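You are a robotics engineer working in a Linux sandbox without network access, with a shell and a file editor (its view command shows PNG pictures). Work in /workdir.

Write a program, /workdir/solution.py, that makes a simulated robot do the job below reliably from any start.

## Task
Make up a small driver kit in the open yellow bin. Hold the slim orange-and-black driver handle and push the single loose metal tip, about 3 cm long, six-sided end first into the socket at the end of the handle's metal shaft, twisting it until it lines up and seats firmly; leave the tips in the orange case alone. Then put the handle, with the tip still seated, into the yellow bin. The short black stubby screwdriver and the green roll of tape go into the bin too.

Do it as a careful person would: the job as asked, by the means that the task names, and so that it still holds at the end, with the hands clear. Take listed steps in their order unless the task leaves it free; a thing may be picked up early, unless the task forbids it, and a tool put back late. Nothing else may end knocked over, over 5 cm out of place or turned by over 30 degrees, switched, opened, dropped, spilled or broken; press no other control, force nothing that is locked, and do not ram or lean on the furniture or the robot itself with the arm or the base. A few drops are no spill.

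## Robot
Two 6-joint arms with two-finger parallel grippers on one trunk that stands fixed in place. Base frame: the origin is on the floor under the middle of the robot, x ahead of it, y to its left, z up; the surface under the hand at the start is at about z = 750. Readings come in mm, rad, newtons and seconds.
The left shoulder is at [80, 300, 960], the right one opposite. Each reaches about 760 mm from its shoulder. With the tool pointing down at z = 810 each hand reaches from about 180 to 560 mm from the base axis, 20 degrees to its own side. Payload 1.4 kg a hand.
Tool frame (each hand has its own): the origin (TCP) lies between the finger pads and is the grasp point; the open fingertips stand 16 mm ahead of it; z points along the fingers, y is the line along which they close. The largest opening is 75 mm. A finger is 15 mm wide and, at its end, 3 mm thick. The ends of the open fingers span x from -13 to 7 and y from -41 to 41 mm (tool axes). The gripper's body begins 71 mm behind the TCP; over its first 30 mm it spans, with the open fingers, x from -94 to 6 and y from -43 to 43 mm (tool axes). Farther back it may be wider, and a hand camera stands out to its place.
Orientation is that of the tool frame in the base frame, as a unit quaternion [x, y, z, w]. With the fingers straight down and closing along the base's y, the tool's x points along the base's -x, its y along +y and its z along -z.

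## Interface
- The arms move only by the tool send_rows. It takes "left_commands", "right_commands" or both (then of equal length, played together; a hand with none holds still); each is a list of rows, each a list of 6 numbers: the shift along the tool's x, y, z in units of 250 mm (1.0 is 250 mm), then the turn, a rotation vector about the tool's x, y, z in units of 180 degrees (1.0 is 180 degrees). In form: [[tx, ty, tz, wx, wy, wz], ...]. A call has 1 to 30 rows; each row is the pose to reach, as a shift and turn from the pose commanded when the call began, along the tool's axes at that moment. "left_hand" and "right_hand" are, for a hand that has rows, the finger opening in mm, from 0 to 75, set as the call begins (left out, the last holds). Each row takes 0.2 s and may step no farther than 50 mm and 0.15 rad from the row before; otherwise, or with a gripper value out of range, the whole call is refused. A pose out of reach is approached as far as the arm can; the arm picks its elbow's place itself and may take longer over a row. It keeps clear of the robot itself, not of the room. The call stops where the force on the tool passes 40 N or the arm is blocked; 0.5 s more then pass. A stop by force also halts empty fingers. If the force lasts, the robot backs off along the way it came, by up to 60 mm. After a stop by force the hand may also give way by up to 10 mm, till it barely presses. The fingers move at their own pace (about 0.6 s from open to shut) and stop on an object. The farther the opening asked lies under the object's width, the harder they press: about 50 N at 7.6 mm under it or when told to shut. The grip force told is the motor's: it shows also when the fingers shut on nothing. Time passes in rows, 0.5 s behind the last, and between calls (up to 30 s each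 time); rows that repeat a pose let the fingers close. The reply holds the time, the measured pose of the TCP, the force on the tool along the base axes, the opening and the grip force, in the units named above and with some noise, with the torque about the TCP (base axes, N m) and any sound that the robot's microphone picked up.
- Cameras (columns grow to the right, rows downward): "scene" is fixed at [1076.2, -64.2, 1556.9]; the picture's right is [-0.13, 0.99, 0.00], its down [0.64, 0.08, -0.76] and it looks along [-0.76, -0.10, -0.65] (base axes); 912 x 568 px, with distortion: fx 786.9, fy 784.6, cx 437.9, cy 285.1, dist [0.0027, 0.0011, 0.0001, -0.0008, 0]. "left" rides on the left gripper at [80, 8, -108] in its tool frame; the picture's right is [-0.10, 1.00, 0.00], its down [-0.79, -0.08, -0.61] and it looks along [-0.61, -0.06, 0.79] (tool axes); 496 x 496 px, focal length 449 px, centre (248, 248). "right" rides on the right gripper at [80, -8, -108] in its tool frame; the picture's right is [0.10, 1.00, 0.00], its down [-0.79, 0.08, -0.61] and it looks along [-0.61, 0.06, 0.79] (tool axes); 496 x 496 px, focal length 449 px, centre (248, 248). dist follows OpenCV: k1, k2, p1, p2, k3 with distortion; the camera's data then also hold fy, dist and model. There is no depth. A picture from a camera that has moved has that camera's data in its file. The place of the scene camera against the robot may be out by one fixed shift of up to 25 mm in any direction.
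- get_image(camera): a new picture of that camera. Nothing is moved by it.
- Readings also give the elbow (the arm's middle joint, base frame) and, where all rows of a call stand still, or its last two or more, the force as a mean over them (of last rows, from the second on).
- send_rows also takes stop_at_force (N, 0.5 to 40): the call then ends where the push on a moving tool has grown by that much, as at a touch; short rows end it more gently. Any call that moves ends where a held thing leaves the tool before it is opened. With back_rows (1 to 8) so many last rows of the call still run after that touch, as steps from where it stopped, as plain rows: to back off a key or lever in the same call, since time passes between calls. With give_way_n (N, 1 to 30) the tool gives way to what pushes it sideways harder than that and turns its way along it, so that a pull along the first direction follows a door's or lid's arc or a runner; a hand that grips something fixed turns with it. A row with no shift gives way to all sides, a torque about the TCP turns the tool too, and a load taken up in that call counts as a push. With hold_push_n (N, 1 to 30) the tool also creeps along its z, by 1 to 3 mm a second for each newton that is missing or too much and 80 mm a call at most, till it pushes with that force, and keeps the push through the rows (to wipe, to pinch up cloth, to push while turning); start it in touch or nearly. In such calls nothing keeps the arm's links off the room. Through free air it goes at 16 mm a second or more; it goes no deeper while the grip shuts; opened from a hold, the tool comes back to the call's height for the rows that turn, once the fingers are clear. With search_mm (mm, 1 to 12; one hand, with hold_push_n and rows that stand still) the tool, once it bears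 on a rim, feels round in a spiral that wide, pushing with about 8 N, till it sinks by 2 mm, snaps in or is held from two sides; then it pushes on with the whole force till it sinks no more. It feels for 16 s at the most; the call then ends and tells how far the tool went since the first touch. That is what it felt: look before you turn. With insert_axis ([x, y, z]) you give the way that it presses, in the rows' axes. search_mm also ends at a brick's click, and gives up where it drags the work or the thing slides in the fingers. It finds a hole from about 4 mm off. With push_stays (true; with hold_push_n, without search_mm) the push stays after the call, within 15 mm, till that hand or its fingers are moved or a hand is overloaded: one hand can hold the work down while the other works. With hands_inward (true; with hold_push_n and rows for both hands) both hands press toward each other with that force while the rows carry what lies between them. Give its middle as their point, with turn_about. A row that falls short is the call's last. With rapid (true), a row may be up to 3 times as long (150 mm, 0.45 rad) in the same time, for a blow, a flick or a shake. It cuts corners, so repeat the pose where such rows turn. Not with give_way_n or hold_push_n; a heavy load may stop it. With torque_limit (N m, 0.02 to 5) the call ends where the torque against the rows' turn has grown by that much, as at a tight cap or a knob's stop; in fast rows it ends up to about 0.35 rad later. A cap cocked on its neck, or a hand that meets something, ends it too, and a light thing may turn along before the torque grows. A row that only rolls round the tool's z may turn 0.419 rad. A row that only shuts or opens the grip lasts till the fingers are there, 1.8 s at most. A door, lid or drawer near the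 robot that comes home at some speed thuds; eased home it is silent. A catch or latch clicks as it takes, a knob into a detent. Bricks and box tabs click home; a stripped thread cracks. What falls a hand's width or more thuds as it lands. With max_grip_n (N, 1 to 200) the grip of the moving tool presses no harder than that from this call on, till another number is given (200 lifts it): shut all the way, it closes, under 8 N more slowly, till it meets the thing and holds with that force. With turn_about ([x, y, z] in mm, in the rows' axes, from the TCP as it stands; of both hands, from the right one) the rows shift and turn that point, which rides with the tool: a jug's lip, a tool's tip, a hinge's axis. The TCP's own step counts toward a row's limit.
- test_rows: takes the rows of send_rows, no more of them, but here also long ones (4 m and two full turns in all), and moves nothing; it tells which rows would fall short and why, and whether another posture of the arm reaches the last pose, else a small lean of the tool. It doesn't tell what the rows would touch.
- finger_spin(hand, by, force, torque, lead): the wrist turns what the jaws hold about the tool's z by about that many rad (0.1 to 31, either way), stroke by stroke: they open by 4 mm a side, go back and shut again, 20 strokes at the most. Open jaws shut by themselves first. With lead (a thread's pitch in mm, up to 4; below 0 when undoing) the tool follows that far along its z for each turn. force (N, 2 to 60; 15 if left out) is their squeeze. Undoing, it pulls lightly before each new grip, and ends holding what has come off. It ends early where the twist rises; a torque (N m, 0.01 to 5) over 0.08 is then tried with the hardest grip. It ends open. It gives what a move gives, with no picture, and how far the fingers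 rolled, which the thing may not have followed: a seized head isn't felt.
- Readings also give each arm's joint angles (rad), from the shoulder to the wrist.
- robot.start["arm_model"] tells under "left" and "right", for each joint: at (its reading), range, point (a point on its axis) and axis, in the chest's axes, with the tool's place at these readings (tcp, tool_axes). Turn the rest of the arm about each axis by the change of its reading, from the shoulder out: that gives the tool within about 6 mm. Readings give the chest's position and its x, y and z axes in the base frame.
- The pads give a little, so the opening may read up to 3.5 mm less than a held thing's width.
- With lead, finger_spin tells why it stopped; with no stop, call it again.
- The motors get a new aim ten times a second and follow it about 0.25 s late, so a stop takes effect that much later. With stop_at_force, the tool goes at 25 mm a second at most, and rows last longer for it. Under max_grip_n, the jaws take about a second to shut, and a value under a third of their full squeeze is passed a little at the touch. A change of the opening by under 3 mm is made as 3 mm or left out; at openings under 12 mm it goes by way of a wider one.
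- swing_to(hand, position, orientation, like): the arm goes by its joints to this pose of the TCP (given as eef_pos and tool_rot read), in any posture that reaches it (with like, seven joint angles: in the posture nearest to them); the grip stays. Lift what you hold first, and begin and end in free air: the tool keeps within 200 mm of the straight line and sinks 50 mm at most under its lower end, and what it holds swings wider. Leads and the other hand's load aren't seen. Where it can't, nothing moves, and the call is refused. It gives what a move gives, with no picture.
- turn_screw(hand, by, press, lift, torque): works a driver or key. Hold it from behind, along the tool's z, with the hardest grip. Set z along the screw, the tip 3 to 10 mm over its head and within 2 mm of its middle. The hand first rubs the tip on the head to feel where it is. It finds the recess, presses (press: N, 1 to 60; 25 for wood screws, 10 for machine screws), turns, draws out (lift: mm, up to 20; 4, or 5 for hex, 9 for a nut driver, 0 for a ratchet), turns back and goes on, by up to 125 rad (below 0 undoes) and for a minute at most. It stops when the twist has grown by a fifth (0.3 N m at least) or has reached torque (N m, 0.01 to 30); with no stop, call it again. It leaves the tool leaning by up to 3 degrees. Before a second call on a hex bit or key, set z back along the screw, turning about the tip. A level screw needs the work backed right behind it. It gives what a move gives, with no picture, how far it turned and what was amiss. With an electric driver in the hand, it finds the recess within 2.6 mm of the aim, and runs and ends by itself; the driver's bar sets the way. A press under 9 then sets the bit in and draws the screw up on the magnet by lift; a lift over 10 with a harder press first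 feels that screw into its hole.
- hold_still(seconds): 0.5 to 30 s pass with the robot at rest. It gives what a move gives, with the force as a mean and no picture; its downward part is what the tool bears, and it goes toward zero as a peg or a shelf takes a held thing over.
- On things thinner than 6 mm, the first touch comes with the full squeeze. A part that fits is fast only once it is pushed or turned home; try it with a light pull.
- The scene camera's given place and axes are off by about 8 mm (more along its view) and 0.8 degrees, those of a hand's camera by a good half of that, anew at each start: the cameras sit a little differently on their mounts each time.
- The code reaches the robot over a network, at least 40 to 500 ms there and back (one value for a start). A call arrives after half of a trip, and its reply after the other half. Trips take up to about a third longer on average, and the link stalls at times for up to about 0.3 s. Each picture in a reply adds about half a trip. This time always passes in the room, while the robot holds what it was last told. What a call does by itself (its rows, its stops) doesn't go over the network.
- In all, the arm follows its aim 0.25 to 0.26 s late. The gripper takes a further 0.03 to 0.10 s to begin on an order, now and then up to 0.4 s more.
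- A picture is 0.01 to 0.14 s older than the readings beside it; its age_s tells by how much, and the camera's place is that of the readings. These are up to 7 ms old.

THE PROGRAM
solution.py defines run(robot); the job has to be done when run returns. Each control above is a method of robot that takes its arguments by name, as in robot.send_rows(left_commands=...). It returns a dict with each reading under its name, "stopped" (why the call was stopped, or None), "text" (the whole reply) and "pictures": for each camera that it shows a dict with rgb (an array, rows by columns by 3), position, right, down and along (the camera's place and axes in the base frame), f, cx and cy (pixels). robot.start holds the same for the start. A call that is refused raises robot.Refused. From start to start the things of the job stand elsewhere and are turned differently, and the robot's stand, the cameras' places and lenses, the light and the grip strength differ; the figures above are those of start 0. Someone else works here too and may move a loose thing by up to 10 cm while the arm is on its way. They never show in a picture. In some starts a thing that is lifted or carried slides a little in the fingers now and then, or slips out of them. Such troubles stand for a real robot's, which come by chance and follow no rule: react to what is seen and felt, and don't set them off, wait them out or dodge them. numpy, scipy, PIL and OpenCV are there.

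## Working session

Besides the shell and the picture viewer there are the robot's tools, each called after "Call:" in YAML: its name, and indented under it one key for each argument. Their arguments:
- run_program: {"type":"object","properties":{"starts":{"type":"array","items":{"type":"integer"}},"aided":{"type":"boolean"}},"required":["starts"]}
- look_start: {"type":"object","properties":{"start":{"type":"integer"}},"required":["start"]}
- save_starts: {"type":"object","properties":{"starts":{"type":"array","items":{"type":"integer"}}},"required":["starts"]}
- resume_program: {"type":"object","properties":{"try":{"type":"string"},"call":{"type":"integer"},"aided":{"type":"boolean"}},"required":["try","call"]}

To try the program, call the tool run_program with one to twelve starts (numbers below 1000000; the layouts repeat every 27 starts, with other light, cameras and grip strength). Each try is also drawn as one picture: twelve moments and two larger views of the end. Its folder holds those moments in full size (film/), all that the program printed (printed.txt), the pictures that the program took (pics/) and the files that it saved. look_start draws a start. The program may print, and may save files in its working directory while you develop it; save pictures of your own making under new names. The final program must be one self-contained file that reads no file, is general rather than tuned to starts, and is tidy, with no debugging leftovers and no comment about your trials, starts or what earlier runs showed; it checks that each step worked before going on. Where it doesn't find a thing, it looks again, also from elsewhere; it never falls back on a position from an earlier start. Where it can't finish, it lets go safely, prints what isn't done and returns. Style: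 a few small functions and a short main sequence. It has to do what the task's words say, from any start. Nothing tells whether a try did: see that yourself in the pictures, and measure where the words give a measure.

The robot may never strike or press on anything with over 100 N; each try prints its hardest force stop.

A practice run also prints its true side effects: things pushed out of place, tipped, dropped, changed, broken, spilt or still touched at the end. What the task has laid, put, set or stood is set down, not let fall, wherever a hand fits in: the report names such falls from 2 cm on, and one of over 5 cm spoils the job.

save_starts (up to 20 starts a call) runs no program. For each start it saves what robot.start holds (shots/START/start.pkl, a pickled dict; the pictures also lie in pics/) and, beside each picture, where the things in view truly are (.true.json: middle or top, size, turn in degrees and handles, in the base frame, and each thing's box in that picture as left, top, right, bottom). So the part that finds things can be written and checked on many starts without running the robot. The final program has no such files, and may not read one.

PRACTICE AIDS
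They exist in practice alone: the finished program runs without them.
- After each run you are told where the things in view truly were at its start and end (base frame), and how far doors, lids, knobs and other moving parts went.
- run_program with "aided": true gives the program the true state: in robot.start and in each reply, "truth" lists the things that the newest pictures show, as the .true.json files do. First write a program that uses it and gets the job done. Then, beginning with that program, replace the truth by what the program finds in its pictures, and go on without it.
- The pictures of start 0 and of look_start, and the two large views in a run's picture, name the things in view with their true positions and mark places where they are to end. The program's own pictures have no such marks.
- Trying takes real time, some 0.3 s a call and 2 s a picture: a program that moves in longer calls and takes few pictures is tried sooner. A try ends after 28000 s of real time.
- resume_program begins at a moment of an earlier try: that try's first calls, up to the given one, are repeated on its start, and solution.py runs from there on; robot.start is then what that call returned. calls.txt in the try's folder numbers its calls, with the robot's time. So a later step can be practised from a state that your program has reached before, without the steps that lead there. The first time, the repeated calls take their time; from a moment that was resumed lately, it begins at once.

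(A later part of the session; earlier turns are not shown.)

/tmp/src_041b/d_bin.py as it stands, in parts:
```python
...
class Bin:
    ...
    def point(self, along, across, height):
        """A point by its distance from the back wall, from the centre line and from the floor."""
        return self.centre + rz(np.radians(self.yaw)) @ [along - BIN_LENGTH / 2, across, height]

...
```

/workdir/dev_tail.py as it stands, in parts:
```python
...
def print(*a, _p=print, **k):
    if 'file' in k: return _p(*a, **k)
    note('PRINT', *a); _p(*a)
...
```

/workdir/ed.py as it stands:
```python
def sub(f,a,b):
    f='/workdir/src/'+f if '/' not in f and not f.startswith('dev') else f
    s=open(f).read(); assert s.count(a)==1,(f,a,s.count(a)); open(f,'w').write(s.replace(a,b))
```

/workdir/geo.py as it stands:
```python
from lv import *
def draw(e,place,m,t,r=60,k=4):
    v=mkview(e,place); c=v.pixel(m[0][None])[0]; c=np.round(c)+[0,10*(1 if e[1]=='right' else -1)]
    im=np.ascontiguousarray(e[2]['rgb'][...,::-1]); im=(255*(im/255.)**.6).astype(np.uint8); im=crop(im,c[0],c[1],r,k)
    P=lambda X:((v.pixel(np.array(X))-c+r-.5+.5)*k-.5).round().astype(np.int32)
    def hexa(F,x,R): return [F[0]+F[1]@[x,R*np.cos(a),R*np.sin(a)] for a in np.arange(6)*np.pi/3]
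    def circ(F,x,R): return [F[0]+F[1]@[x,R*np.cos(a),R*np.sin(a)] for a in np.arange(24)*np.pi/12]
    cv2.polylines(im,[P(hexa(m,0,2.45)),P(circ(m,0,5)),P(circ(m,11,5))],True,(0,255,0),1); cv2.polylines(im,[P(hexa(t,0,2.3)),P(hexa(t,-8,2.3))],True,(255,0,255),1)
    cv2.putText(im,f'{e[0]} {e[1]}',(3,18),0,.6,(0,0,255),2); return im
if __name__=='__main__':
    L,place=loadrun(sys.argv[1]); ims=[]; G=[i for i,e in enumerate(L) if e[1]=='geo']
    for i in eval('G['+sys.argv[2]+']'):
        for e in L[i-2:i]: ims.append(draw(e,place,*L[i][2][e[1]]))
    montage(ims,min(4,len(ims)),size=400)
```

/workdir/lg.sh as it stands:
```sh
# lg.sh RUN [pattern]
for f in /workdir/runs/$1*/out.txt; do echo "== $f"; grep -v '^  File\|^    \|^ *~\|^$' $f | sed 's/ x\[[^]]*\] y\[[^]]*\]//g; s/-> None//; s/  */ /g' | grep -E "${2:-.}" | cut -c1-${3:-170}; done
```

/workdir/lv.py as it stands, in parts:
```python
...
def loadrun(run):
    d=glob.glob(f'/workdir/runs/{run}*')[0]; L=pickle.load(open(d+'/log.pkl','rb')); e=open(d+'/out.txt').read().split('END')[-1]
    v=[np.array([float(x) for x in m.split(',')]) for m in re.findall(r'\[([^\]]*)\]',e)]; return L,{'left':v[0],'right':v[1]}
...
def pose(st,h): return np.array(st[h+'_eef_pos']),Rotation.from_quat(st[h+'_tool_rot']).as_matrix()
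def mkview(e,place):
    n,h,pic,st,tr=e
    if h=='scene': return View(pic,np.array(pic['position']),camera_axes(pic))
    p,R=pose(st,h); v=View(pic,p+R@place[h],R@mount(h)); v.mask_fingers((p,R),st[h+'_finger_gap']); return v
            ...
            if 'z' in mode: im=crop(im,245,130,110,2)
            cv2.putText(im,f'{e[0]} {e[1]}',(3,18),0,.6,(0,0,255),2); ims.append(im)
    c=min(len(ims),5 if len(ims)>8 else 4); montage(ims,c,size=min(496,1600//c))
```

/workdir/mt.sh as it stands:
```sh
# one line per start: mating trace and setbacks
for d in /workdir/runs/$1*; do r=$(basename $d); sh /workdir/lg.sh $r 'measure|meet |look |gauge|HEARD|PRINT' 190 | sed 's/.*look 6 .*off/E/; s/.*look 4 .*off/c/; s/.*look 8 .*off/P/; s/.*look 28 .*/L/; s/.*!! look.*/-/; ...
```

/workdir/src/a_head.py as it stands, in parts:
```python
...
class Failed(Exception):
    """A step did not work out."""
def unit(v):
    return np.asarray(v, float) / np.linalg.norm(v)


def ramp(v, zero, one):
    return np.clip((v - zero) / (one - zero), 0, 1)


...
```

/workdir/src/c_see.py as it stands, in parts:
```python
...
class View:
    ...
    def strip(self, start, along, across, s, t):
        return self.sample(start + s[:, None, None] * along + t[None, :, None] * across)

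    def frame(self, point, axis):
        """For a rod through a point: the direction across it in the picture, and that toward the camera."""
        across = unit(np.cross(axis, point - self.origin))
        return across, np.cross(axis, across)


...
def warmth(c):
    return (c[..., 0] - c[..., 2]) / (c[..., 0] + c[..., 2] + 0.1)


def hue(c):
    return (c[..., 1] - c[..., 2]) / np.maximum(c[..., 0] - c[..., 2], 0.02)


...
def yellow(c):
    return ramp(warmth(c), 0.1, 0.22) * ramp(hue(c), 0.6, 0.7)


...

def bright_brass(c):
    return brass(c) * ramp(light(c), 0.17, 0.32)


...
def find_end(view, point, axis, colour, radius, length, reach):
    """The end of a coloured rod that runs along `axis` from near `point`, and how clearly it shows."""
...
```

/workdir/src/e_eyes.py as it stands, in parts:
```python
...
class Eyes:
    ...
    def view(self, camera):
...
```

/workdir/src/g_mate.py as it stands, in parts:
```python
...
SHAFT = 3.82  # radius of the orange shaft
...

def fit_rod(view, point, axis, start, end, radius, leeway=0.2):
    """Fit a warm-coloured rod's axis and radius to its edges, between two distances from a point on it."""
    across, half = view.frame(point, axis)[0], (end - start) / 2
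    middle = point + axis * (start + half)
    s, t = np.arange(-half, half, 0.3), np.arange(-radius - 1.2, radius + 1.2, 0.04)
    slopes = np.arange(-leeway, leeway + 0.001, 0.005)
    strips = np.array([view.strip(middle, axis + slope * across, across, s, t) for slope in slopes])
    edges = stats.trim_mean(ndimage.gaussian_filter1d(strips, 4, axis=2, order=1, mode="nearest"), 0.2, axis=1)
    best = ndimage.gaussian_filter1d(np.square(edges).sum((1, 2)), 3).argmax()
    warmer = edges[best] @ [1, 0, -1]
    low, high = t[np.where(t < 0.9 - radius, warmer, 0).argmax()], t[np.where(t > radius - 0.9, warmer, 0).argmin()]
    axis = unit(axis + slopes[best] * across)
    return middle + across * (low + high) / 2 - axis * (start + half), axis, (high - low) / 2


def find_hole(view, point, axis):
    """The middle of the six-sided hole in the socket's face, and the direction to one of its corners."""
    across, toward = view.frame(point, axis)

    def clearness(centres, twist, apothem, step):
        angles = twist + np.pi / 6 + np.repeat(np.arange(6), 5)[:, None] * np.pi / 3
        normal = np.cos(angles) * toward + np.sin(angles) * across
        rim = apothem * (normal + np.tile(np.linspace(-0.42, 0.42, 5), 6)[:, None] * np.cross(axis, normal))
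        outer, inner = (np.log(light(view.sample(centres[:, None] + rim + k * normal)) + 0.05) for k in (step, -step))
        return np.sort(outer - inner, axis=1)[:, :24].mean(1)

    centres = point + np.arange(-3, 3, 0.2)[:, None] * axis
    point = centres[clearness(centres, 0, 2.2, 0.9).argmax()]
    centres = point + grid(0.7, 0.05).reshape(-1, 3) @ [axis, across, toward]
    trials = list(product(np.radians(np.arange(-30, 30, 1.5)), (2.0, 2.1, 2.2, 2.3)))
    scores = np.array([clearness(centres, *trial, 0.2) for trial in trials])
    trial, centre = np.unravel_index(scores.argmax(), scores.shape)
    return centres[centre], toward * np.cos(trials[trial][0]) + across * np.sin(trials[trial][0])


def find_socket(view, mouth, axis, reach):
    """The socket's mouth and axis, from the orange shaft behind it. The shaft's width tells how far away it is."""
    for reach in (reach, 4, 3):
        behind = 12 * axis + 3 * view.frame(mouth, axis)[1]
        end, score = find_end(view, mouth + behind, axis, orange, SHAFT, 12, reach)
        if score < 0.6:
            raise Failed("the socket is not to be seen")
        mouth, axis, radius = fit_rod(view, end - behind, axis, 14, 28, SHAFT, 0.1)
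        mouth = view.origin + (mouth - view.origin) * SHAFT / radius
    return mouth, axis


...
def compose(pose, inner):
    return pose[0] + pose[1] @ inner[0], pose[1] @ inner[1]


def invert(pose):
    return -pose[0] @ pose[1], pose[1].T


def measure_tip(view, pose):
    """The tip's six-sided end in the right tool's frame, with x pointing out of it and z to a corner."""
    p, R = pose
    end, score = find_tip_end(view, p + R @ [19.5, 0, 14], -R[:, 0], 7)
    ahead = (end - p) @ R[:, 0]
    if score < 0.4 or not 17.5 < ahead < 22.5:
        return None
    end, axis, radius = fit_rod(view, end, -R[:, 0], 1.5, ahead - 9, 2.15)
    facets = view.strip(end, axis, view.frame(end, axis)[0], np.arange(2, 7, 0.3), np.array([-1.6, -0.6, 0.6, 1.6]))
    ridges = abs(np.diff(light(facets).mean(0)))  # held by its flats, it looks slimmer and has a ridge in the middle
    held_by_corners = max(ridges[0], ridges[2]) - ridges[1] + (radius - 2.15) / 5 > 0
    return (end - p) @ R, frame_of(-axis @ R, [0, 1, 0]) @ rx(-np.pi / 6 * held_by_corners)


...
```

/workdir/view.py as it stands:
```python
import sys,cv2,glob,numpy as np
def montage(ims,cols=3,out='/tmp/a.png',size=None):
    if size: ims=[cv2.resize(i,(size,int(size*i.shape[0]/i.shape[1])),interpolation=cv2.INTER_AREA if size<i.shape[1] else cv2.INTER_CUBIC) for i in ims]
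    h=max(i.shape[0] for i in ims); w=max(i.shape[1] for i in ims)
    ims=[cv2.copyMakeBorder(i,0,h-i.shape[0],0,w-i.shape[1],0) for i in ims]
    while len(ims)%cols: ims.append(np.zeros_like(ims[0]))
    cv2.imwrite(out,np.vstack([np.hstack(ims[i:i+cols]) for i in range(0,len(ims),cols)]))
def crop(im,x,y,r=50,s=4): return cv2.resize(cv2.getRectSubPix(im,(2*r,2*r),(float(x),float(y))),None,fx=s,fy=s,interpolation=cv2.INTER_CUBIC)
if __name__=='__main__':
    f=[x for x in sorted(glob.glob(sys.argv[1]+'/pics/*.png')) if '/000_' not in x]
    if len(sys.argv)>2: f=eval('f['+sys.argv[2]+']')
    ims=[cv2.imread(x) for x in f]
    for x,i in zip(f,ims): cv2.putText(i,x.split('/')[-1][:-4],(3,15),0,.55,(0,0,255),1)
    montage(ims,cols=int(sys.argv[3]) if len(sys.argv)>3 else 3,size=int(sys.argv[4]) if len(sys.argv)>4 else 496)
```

```bash
cd /workdir; cat > geo2.py <<'E'
from geo import *
ims=[]
for a in sys.argv[1:]:
    run,ns=a.split(':'); L,place=loadrun('*'.join(run.split('_'))); 
    for n in ns.split(','):
        i=min((i for i,e in enumerate(L) if e[1]=='geo'),key=lambda i:abs(L[i][0]-int(n)))
        for e in L[i-2:i]: ims.append(draw(e,place,*L[i][2][e[1]],r=48))
montage(ims,min(6,len(ims)),size=266)
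E
for s in 99 102 104 105; do sh lg.sh 058_start$s 'look 6' 12 | tr '\n' ' '; echo; done
```

```text
== /workdir/runs/058_start99/out.txt [103] look 6 [149] look 6 [152] look 6 [433] look 6 [436] look 6 
== /workdir/runs/058_start102/out.txt [105] look 6 [108] look 6 [170] look 6 [173] look 6 
== /workdir/runs/058_start104/out.txt [101] look 6 [104] look 6 [239] look 6 [242] look 6 
== /workdir/runs/058_start105/out.txt [162] look 6 [200] look 6 [323] look 6 [326] look 6 
```

```bash
cd /workdir; python geo2.py 058_start99:99,103 058_start102:101,105 058_start104:97,101,104 058_start105:134,158,162,196,200
```

```text
(no output)
```

View /tmp/a.png

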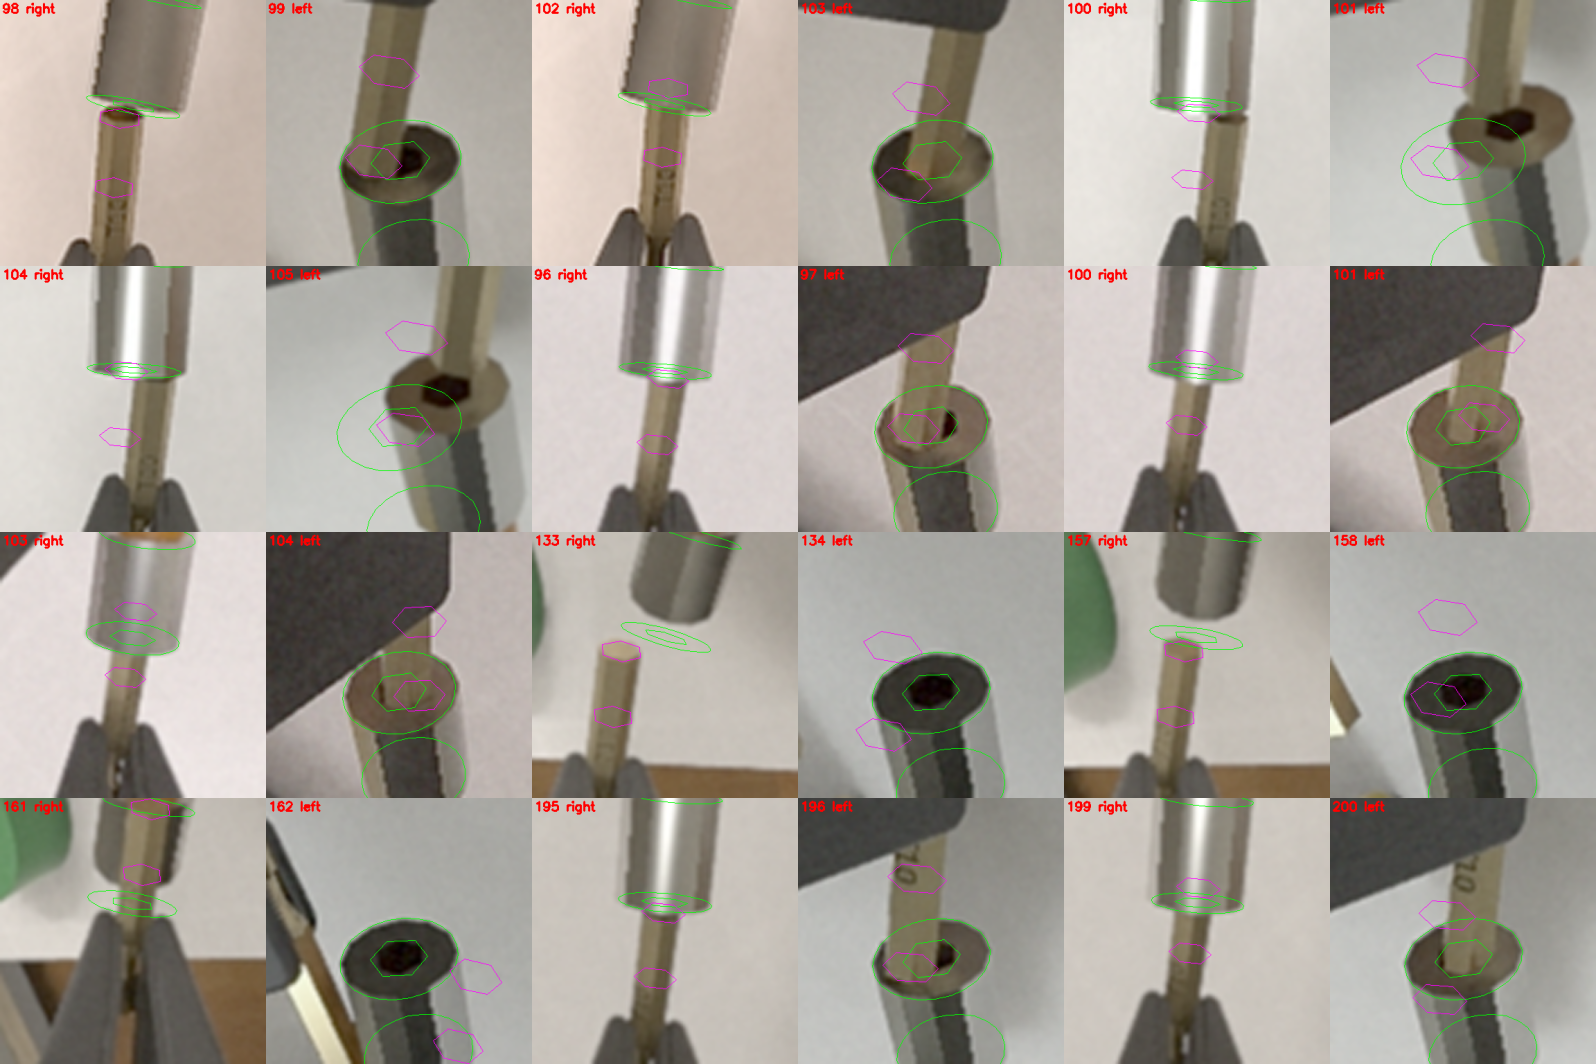

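```bash
cd /workdir; sh lg.sh 058_start102 'measure|look |END' 150 | head -7; sh lg.sh 058_start102 END; sh lg.sh 058_start105 'look ' 120 | head -5; cat > /tmp/v.py <<'E'
from lv import *
ims=[]
for run,ns in (('058_start102',(77,78,100)),('058_start105',(123,124,133,134,157))):
    L,place=loadrun(run)
    for n in ns:
        e=min((e for e in L if e[1]!='geo'),key=lambda e:abs(e[0]-n)); im=np.ascontiguousarray(e[2]['rgb'][...,::-1]); cv2.putText(im,f'{e[0]} {e[1]}',(3,18),0,.6,(0,0,255),2); ims.append(im)
montage(ims,4,size=400)
E
PYTHONPATH=$PYTHONPATH:. python /tmp/v.py
```

```text
== /workdir/runs/058_start102/out.txt
[62] measure -> True socket [44.4 -4.1 -7.6] [59.5 0.8 -0.4] tip [19.7 -0.1 14. ] [-30. 0.2 -0.9]
[78] measure -> True socket [ 45.2 -3.7 -10.1] [61. 0.6 -0.2] tip [19.7 -2.8 14.2] [ 0. -0. -0.6]
[83] !! look Failed('the socket is not to be seen')
[86] look 28 0.30 shift [ 0.8 5.5 -1.4] bend [ 1.1 1.4 -0. ] off [-11.5 3.9 -5.1]
[89] look 8 0.20 shift [ 0.9 5.9 -1.5] bend [ 1.5 1.9 -0.2] off [-6.3 -0.2 -1.9]
[92] look 4 shift [ 0.4 6.4 -1.9] bend [ 1.4 1.7 -0. ] off [-1.6 -0.8 -2.6]
== /workdir/runs/058_start102/out.txt
[345] END {'left': array([ 81.4, 11.7, -106.2]), 'right': array([ 78.1, -9.5, -108.3])} 138
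== /workdir/runs/058_start105/out.txt
[121] !! look Failed('the socket is not to be seen')
[124] look 28 0.30 shift [ 6.7 -0.2 -9.5] bend [21. 20.4 16.6] off [-24.6 -2.3 0.6]
[128] look 8 0.20 shift [ 1.4 -5.3 1.6] bend [21.1 18.5 18.3] off [-0.7 -3.8 6.7]
[131] look 8 0.20 shift [ 0.4 -4.4 1.6] bend [21.1 18.1 18.7] off [-4.1 1.4 -2.3]
```

View /tmp/a.png

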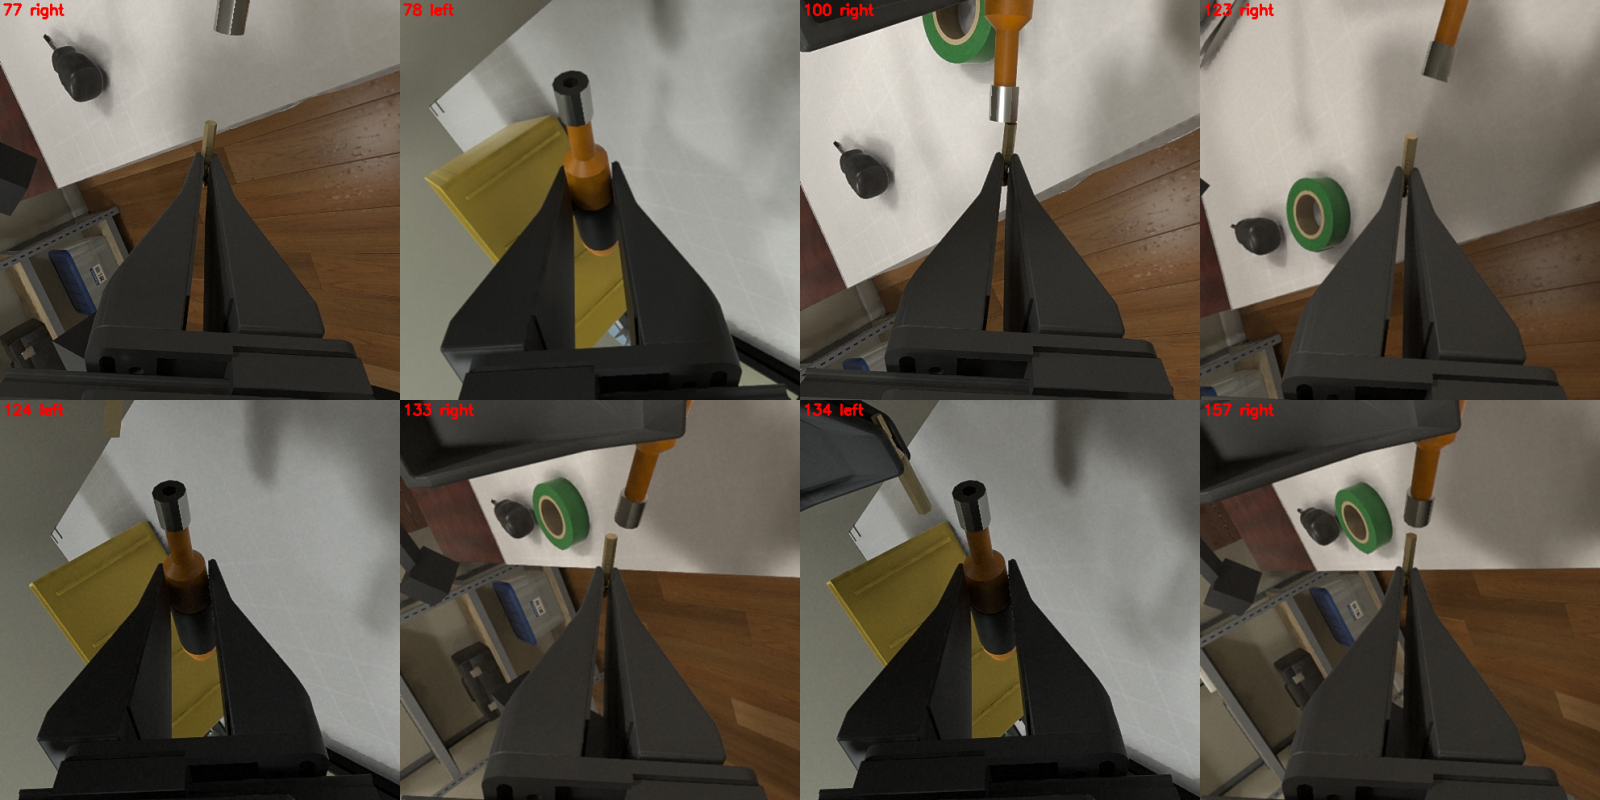

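```bash
cd /workdir; sh lg.sh 058 'measure -> False' 30 | tr '\n' ' ' | sed 's/== .workdir.runs.//g; s/.out.txt//g'; echo; cat > /tmp/ms5.py <<'E'
from lv import *
ims=[]
def strict(c): return ramp(warmth(c), 0.02, 0.11) * ramp(warmth(c), 0.5, 0.35) * ramp(hue(c), 0.5, 0.62)
for d in sorted(glob.glob('runs/058*')):
    run=d[5:]; L,place=loadrun(run); out=[]
    ns=[int(m) for m in re.findall(r'\[(\d+)\] measure',open(d+'/out.txt').read())]
    for i,e in enumerate(L):
        if e[1]=='right' and (e[0] in ns or (e[0]+1 in ns and L[i+1][1]=='left' and L[i+1][0]==e[0]+1)):
            v=mkview(e,place); p,R=pose(e[3],'right'); r=[]
            e0=p+R@[19.5,0,14]; ax=-R[:,0]; rim=2*v.frame(e0,ax)[1]
            for col in (brass,strict):
                s,sc=find_end(v,e0-rim,ax,col,2.1,8,7); q=(s+rim-p)@R; r.append(f'{q[0]:.1f} {q[1]:.1f} s{sc:.2f}')
            im=v.strip(e0,ax,v.frame(e0,ax)[0],np.arange(-7,16,.1),np.arange(-7.5,7.5,.1)); im=(np.clip(im/1.2,0,1)**.7*255).astype(np.uint8)[...,::-1].copy()
            for k,t in enumerate([f'{run[-3:]} {e[0]}']+r): cv2.putText(im,t,(2,12+13*k),0,.42,(0,0,255),1)
            ims.append(im)
ims+= [ims[0]*0]*(-len(ims)%10)
cv2.imwrite('/tmp/a.png',np.vstack([np.hstack(ims[i:i+10]) for i in range(0,len(ims),10)]))
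E
PYTHONPATH=$PYTHONPATH:. python /tmp/ms5.py
```

```text
058_start101 058_start102 058_start104 [125] measure -> False None 058_start105 [69] measure -> False None 058_start106 058_start99 [254] measure -> False None [363] measure -> False None 
```

View /tmp/a.png

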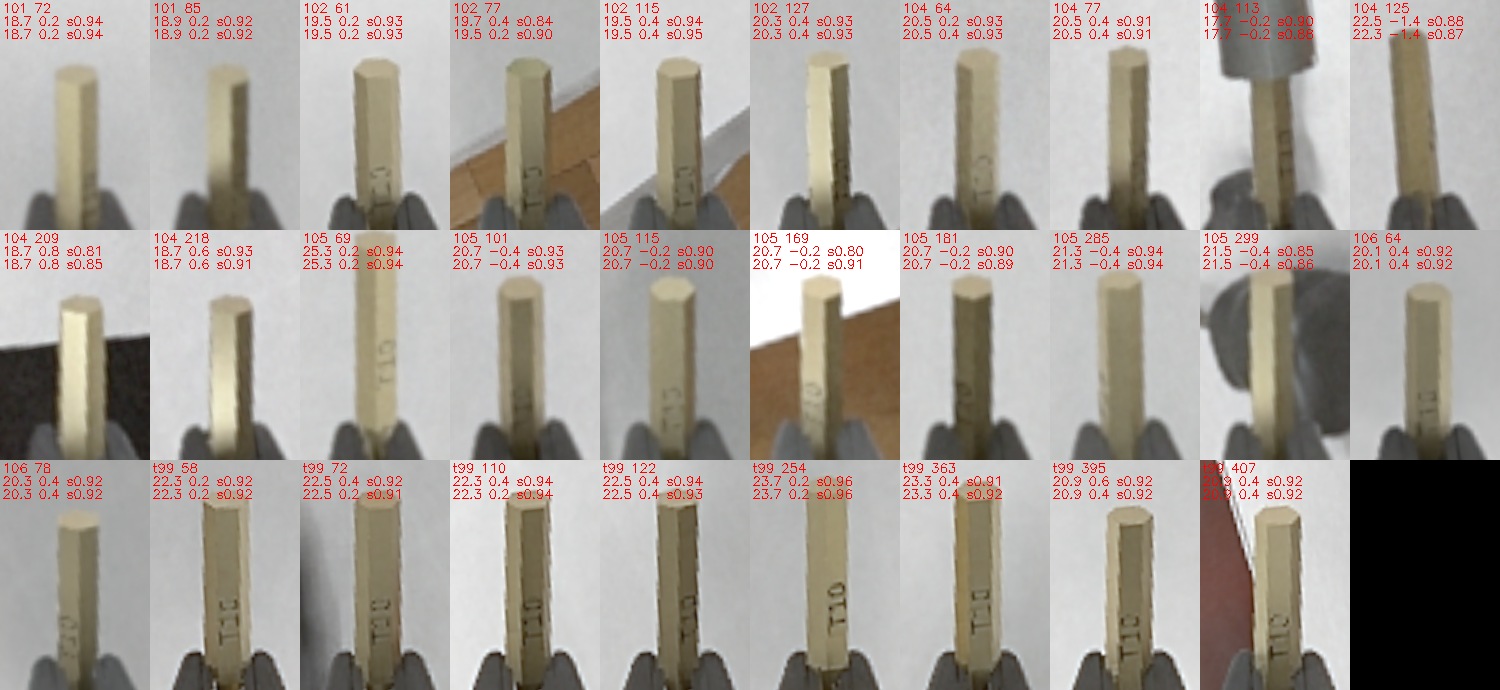

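```bash
cd /workdir; sh lg.sh 058_start104 . 200 | awk '/\[101\] look/,/\[125\]/' | cut -c1-200 | head -20;  sh lg.sh 058_start99 . 150 | awk '/\[254\] meas/,/PRINT/' | head -20
```

```text
[101] look 6 shift [ 0.2 -8.1 -7.8] bend [ 3.2 2.7 -4.5] off [0.8 0.2 2.4]
[102] press (0.50, 0, 0) (0, 7, 0) (2, 0, 1.80) off [ 2.3 -0.8 1.9] [] gap 2.8
[104] look 6 shift [ 0.9 -7.7 -7.1] bend [ 3.1 2.6 -4.2] off [2.2 0.2 2.1]
[105] press (2.23, 0, 0) (0, 0, 0) (2, 0, 0) off [ 5.3 -0. 0.1] [] gap 2.8
[106] !! gauge Failed('the tip is beside the socket')
[108] PRINT Setback: the tip is beside the socket.
[112] in_bin handle -> False 
[114] measure -> True socket [34.6 0.2 -5.3] [80. 1.1 -2.3] tip [17.7 -0.5 14.1] [ 0. -0.3 -2.3]
[124] meet -> [350. 10. 840.] [355.8 14.4 840.6]
[125] measure -> False None
[254] measure -> False None
[254] lay_down right right list7
 [254] choose_place tip right G(0,0,-6.8,0,0) right list7 -> tip[360. 20.] 260 s0.00 
 [257] put right [361.2 26.7 765. ] 25
 [261] touch right [361.2 26.7 765. ] [-1.4 0.8 2.8]
 [263] set_gap right 16 15.9
[264] find tip
 [268] candidates tip [360.2 27.3 750. ] 160 -> (tip[350.2 12.3] 260 s0.97, tip[445.4 -68.7] 17 s0.19) 
 [272] candidates tip [350.2 12.3 752. ] 130 -> (tip[354.8 14.9] 260 s0.97, tip[253.6 12.9] 318 s0.31) 
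[273] choose_grip tip[354.8 14.9] 260 s0.97 right list7 -> G(0,0,-6.8,0,0) 
[273] approach right tip[354.8 14.9] 260 s0.97 G(0,0,-6.8,0,0)
 [277] sight right tip[354.8 14.9] 260 s0.97 -> tip[358.4 16.9] 258 s0.89 
[277] pick right tip[358.4 16.9] 258 s0.89 G(0,0,-6.8,0,0)
 [279] touch right [359.8 23.6 765. ] [-1. 0.1 2.9]
 [280] sight_tip right tip[358.4 16.9] 258 s0.89 2.90 -> tip[359.2 16.9] 258 s0.89 
 [281] touch right [360.6 23.6 767.9] [-0.2 -0.1 0.2]
 [282] sight_tip right tip[359.2 16.9] 258 s0.89 3.10 -> tip[359. 17.] 258 s0.89 
 [283] set_gap right 0 200 1.2
 [284] set_gap right 16 16.2
 [284] !! pick Failed('the right hand does not hold the tip')
```

```bash
cd /workdir; python lv.py 058_start104 103 114; grep -n "" runs/058_start104/calls.txt | sed -n '106,113p' | cut -c1-200
```

```text
106:106 186.8 s get_image
107:107 190.1 s send_rows
108:108 192.3 s send_rows
109:109 193.4 s send_rows
110:110 194.4 s swing_to
111:111 195.8 s send_rows
112:112 196.8 s swing_to
113:113 197.0 s get_image
```

View /tmp/a.png

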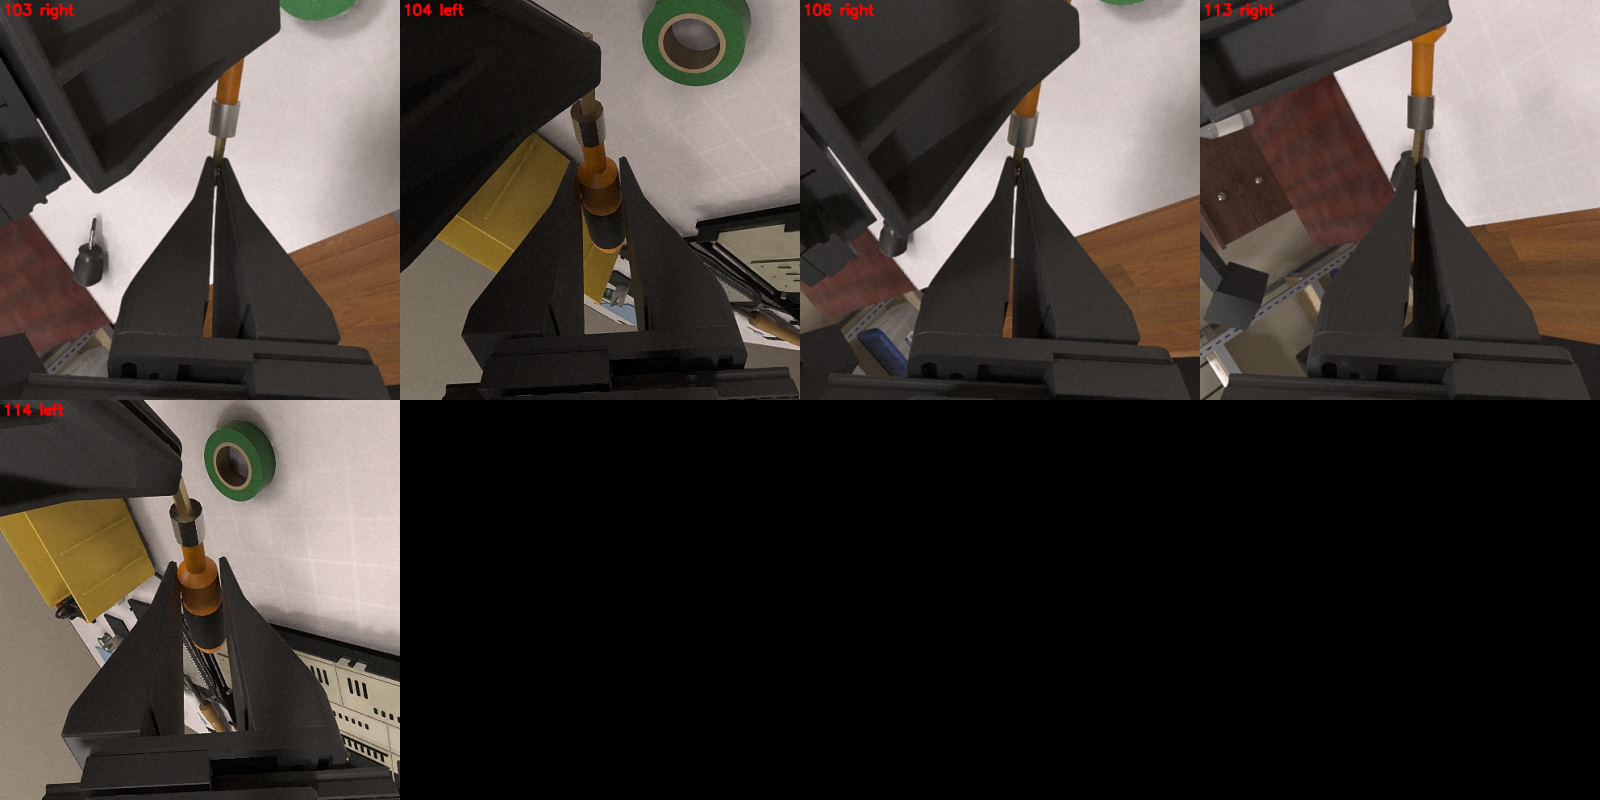

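```bash
cd /workdir; cat > /tmp/e.py <<'E'
from ed import sub
s=open('src/g_mate.py').read()
a=s.index('def fit_rod'); b=s.index('def find_hole')
s=s[:a]+'''def fit_rod(view, point, axis, colour, radius, span, leeway=0, reach=1):
    """Fit a rod's axis and radius to its edges, where it is not hidden within a span along it from a point.
    Its slope may change by `leeway`, and its place by `reach`."""
    across = view.frame(point, axis)[0]
    s, t = np.arange(*span, 0.3), np.arange(-1.3 * radius - reach, 1.3 * radius + reach, 0.04)
    widths = 0.04 * colour(view.strip(point, axis, across, s, t)).sum(1)
    s = s[widths > np.clip(0.8 * widths.max(), 0.7 * radius, 1.6 * radius)]
    if len(s) < 7:
        raise Failed("a part is hidden from the camera")
    middle, slopes = point + axis * s.mean(), np.arange(-leeway, leeway + 0.001, 0.005) * (len(s) > 15)
    strips = np.array([view.strip(middle, axis + slope * across, across, s - s.mean(), t) for slope in slopes])
    edges = stats.trim_mean(ndimage.gaussian_filter1d(strips, 4, axis=2, order=1, mode="nearest"), 0.2, axis=1)
    best = ndimage.gaussian_filter1d(np.square(edges).sum((1, 2)), 3).argmax()
    rise = ndimage.gaussian_filter1d(colour(strips[best]).mean(0), 5, order=1, mode="nearest")
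    pairs = (rise[:, None] - rise) * (abs((t - t[:, None]) / 2 - radius) < 0.22 * radius)
    low, high = t[list(np.unravel_index(pairs.argmax(), pairs.shape))]
    axis = unit(axis + slopes[best] * across)
    return middle + across * (low + high) / 2 - axis * s.mean(), axis, (high - low) / 2


'''+s[b:]
s=s.replace("fit_rod(view, end - behind, axis, 14, 28, SHAFT, 0.1)","fit_rod(view, end - behind, axis, orange, SHAFT, (13.5, 28), 0.1)")
s=s.replace("find_end(view, mouth + behind, axis, orange, SHAFT, 12, reach)\n        if score < 0.6:","find_end(view, mouth + behind, axis, orange, SHAFT, 8, reach)\n        if score < 0.6:")
s=s.replace("fit_rod(view, end, -R[:, 0], 1.5, ahead - 9, 2.15)","fit_rod(view, end, -R[:, 0], clean_brass, 2.2, (1.5, ahead - 9), 0.1)")
open('src/g_mate.py','w').write(s)
sub('c_see.py','''def bright_brass(c):''','''def clean_brass(c):
    """Brass as against wood, and against what is orange or yellow."""
    return ramp(warmth(c), 0.02, 0.11) * ramp(warmth(c), 0.5, 0.35) * ramp(hue(c), 0.48, 0.6)


def bright_brass(c):''')
E
PYTHONPATH=$PYTHONPATH:. python /tmp/e.py
cat > /tmp/fr3.py <<'E'
from lv import *
np.set_printoptions(precision=1,suppress=True,linewidth=220); ims=[]
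for d in sorted(glob.glob('runs/05[78]*')+glob.glob('runs/052*')):
    run=d[5:]; L,place=loadrun(run); out=[]; kinds=dict((int(a),b) for a,b in re.findall(r'\[(\d+)\] look +(\d+)',open(d+'/out.txt').read())); R=[];T=[]
    for i,e in enumerate(L):
        if e[1]!='geo' or kinds.get(e[0]) not in ('4','6','3'): continue
        v=mkview(L[i-1],place); st=L[i-1][3]; tipf=compose(invert(pose(st,'right')),e[2]['right'][1])
        end=e[2]['left'][1][0]; back=-e[2]['left'][1][1][:,0]; ac=v.frame(end,back)[0]; mo=e[2]['left'][0][0]
        try:
            p,a,r=fit_rod(v,end,back,clean_brass,2.2,(3.5,tipf[0][0]-8),0,3); x=(p-end)@ac; y=(p-mo)@ac
        except Failed: x=y=np.nan; p=end; a=back; r=0
        T.append(f'{x:.1f}'+(f'(E{y:.1f})' if kinds[e[0]]=='6' else ''))
        if not abs(x)<0.45 and run[:3]!='052':
            im=v.strip(p,a,ac,np.arange(-4,14,.09),np.arange(-7,7,.09)); im=(np.clip(im/1.2,0,1)**.7*255).astype(np.uint8)[...,::-1].copy()
            for q in (0,3.5,tipf[0][0]-8):
                for sg in (-1,1): cv2.circle(im,(int((7+sg*r)/.09),int((q+4)/.09)),2,(255,0,0),-1)
            cv2.putText(im,f'{run[-3:]} {e[0]} {x:.1f}',(2,14),0,.45,(0,0,255),1); ims.append(im)
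        v=mkview(L[i-2],place); m=e[2]['right'][0]
        try: q,ax=find_socket(v,m[0],m[1][:,0],4); R.append((q-m[0])@unit(m[0]-v.origin))
        except Failed: R.append(np.nan)
    print(run[2:],*T[:16],'| ray',np.array(R[:16]))
ims=ims[:30]; ims+= [ims[0]*0]*(-len(ims)%10)
cv2.imwrite('/tmp/a.png',np.vstack([np.hstack(ims[i:i+10]) for i in range(0,len(ims),10)]))
E
PYTHONPATH=$PYTHONPATH:. python /tmp/fr3.py
```

```text
2_start95 0.0 0.0(E-0.4) 0.1(E-0.4) 0.1 0.0(E-0.3) | ray [7.8 7.  6.2 9.3 7.8]
7_start96 -0.1 -0.1 -0.1 -0.1 -0.2(E-0.5) -0.2(E-0.5) -0.1 -0.1 -0.1 -0.1 -0.2(E-0.5) -0.2(E-0.5) -0.1 -0.1 -0.1 -0.1 | ray [ 2.   2.7  2.   2.   1.3  1.2  2.   2.   2.   1.3  0.6 -0.1  1.3  1.3  1.3  1.3]
8_start101 1.7 1.8 1.8 1.9(E1.4) 1.7(E1.1) | ray [3.4 4.1 2.7 2.6 1.8]
8_start102 -3.4 -3.5 -3.3 -3.4 -3.3(E-3.8) -1.2(E-8.8) -3.5 -3.5 -3.5 -0.1 -3.7 -3.6 0.2 -3.7 -3.5 -2.2(E-3.8) | ray [-0.  -0.   0.7 -0.  -0.   2.8  5.2  4.4  4.5  9.7  4.5  5.2  9.6  4.6  5.2  6.6]
8_start104 -0.3 -0.3 -0.3 1.1(E-0.6) 1.1(E-0.7) -0.2 -0.2 -0.2(E-0.6) -0.2(E-0.8) | ray [7.6 7.6 7.5 9.7 8.9 6.8 6.8 6.7 6.7]
8_start105 nan nan nan nan nan nan nan nan nan 3.3(E-3.2) 0.0 -0.0 -2.0(E-0.4) 0.0 0.0 0.0 | ray [5.8 5.8 5.1 5.  5.  5.  5.7 5.  5.  6.6 6.6 6.6 3.5 9.  9.7 8.9]
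8_start106 0.0 0.0 0.0 0.0 0.0(E-0.4) 0.1(E-0.4) | ray [6.9 6.9 7.  7.8 6.9 6.1]
8_start99 0.1 0.1 0.1 0.1 -1.9(E-0.1) 0.1 0.1 0.1 0.1(E-0.3) 0.2(E-0.2) 0.2 0.2 0.2(E-0.1) 0.2(E-0.1) | ray [ 2.   2.   1.3  2.  -0.8  1.3  0.6  0.6  0.6  1.3 -0.  -0.7 -0.8 -1.5]
```

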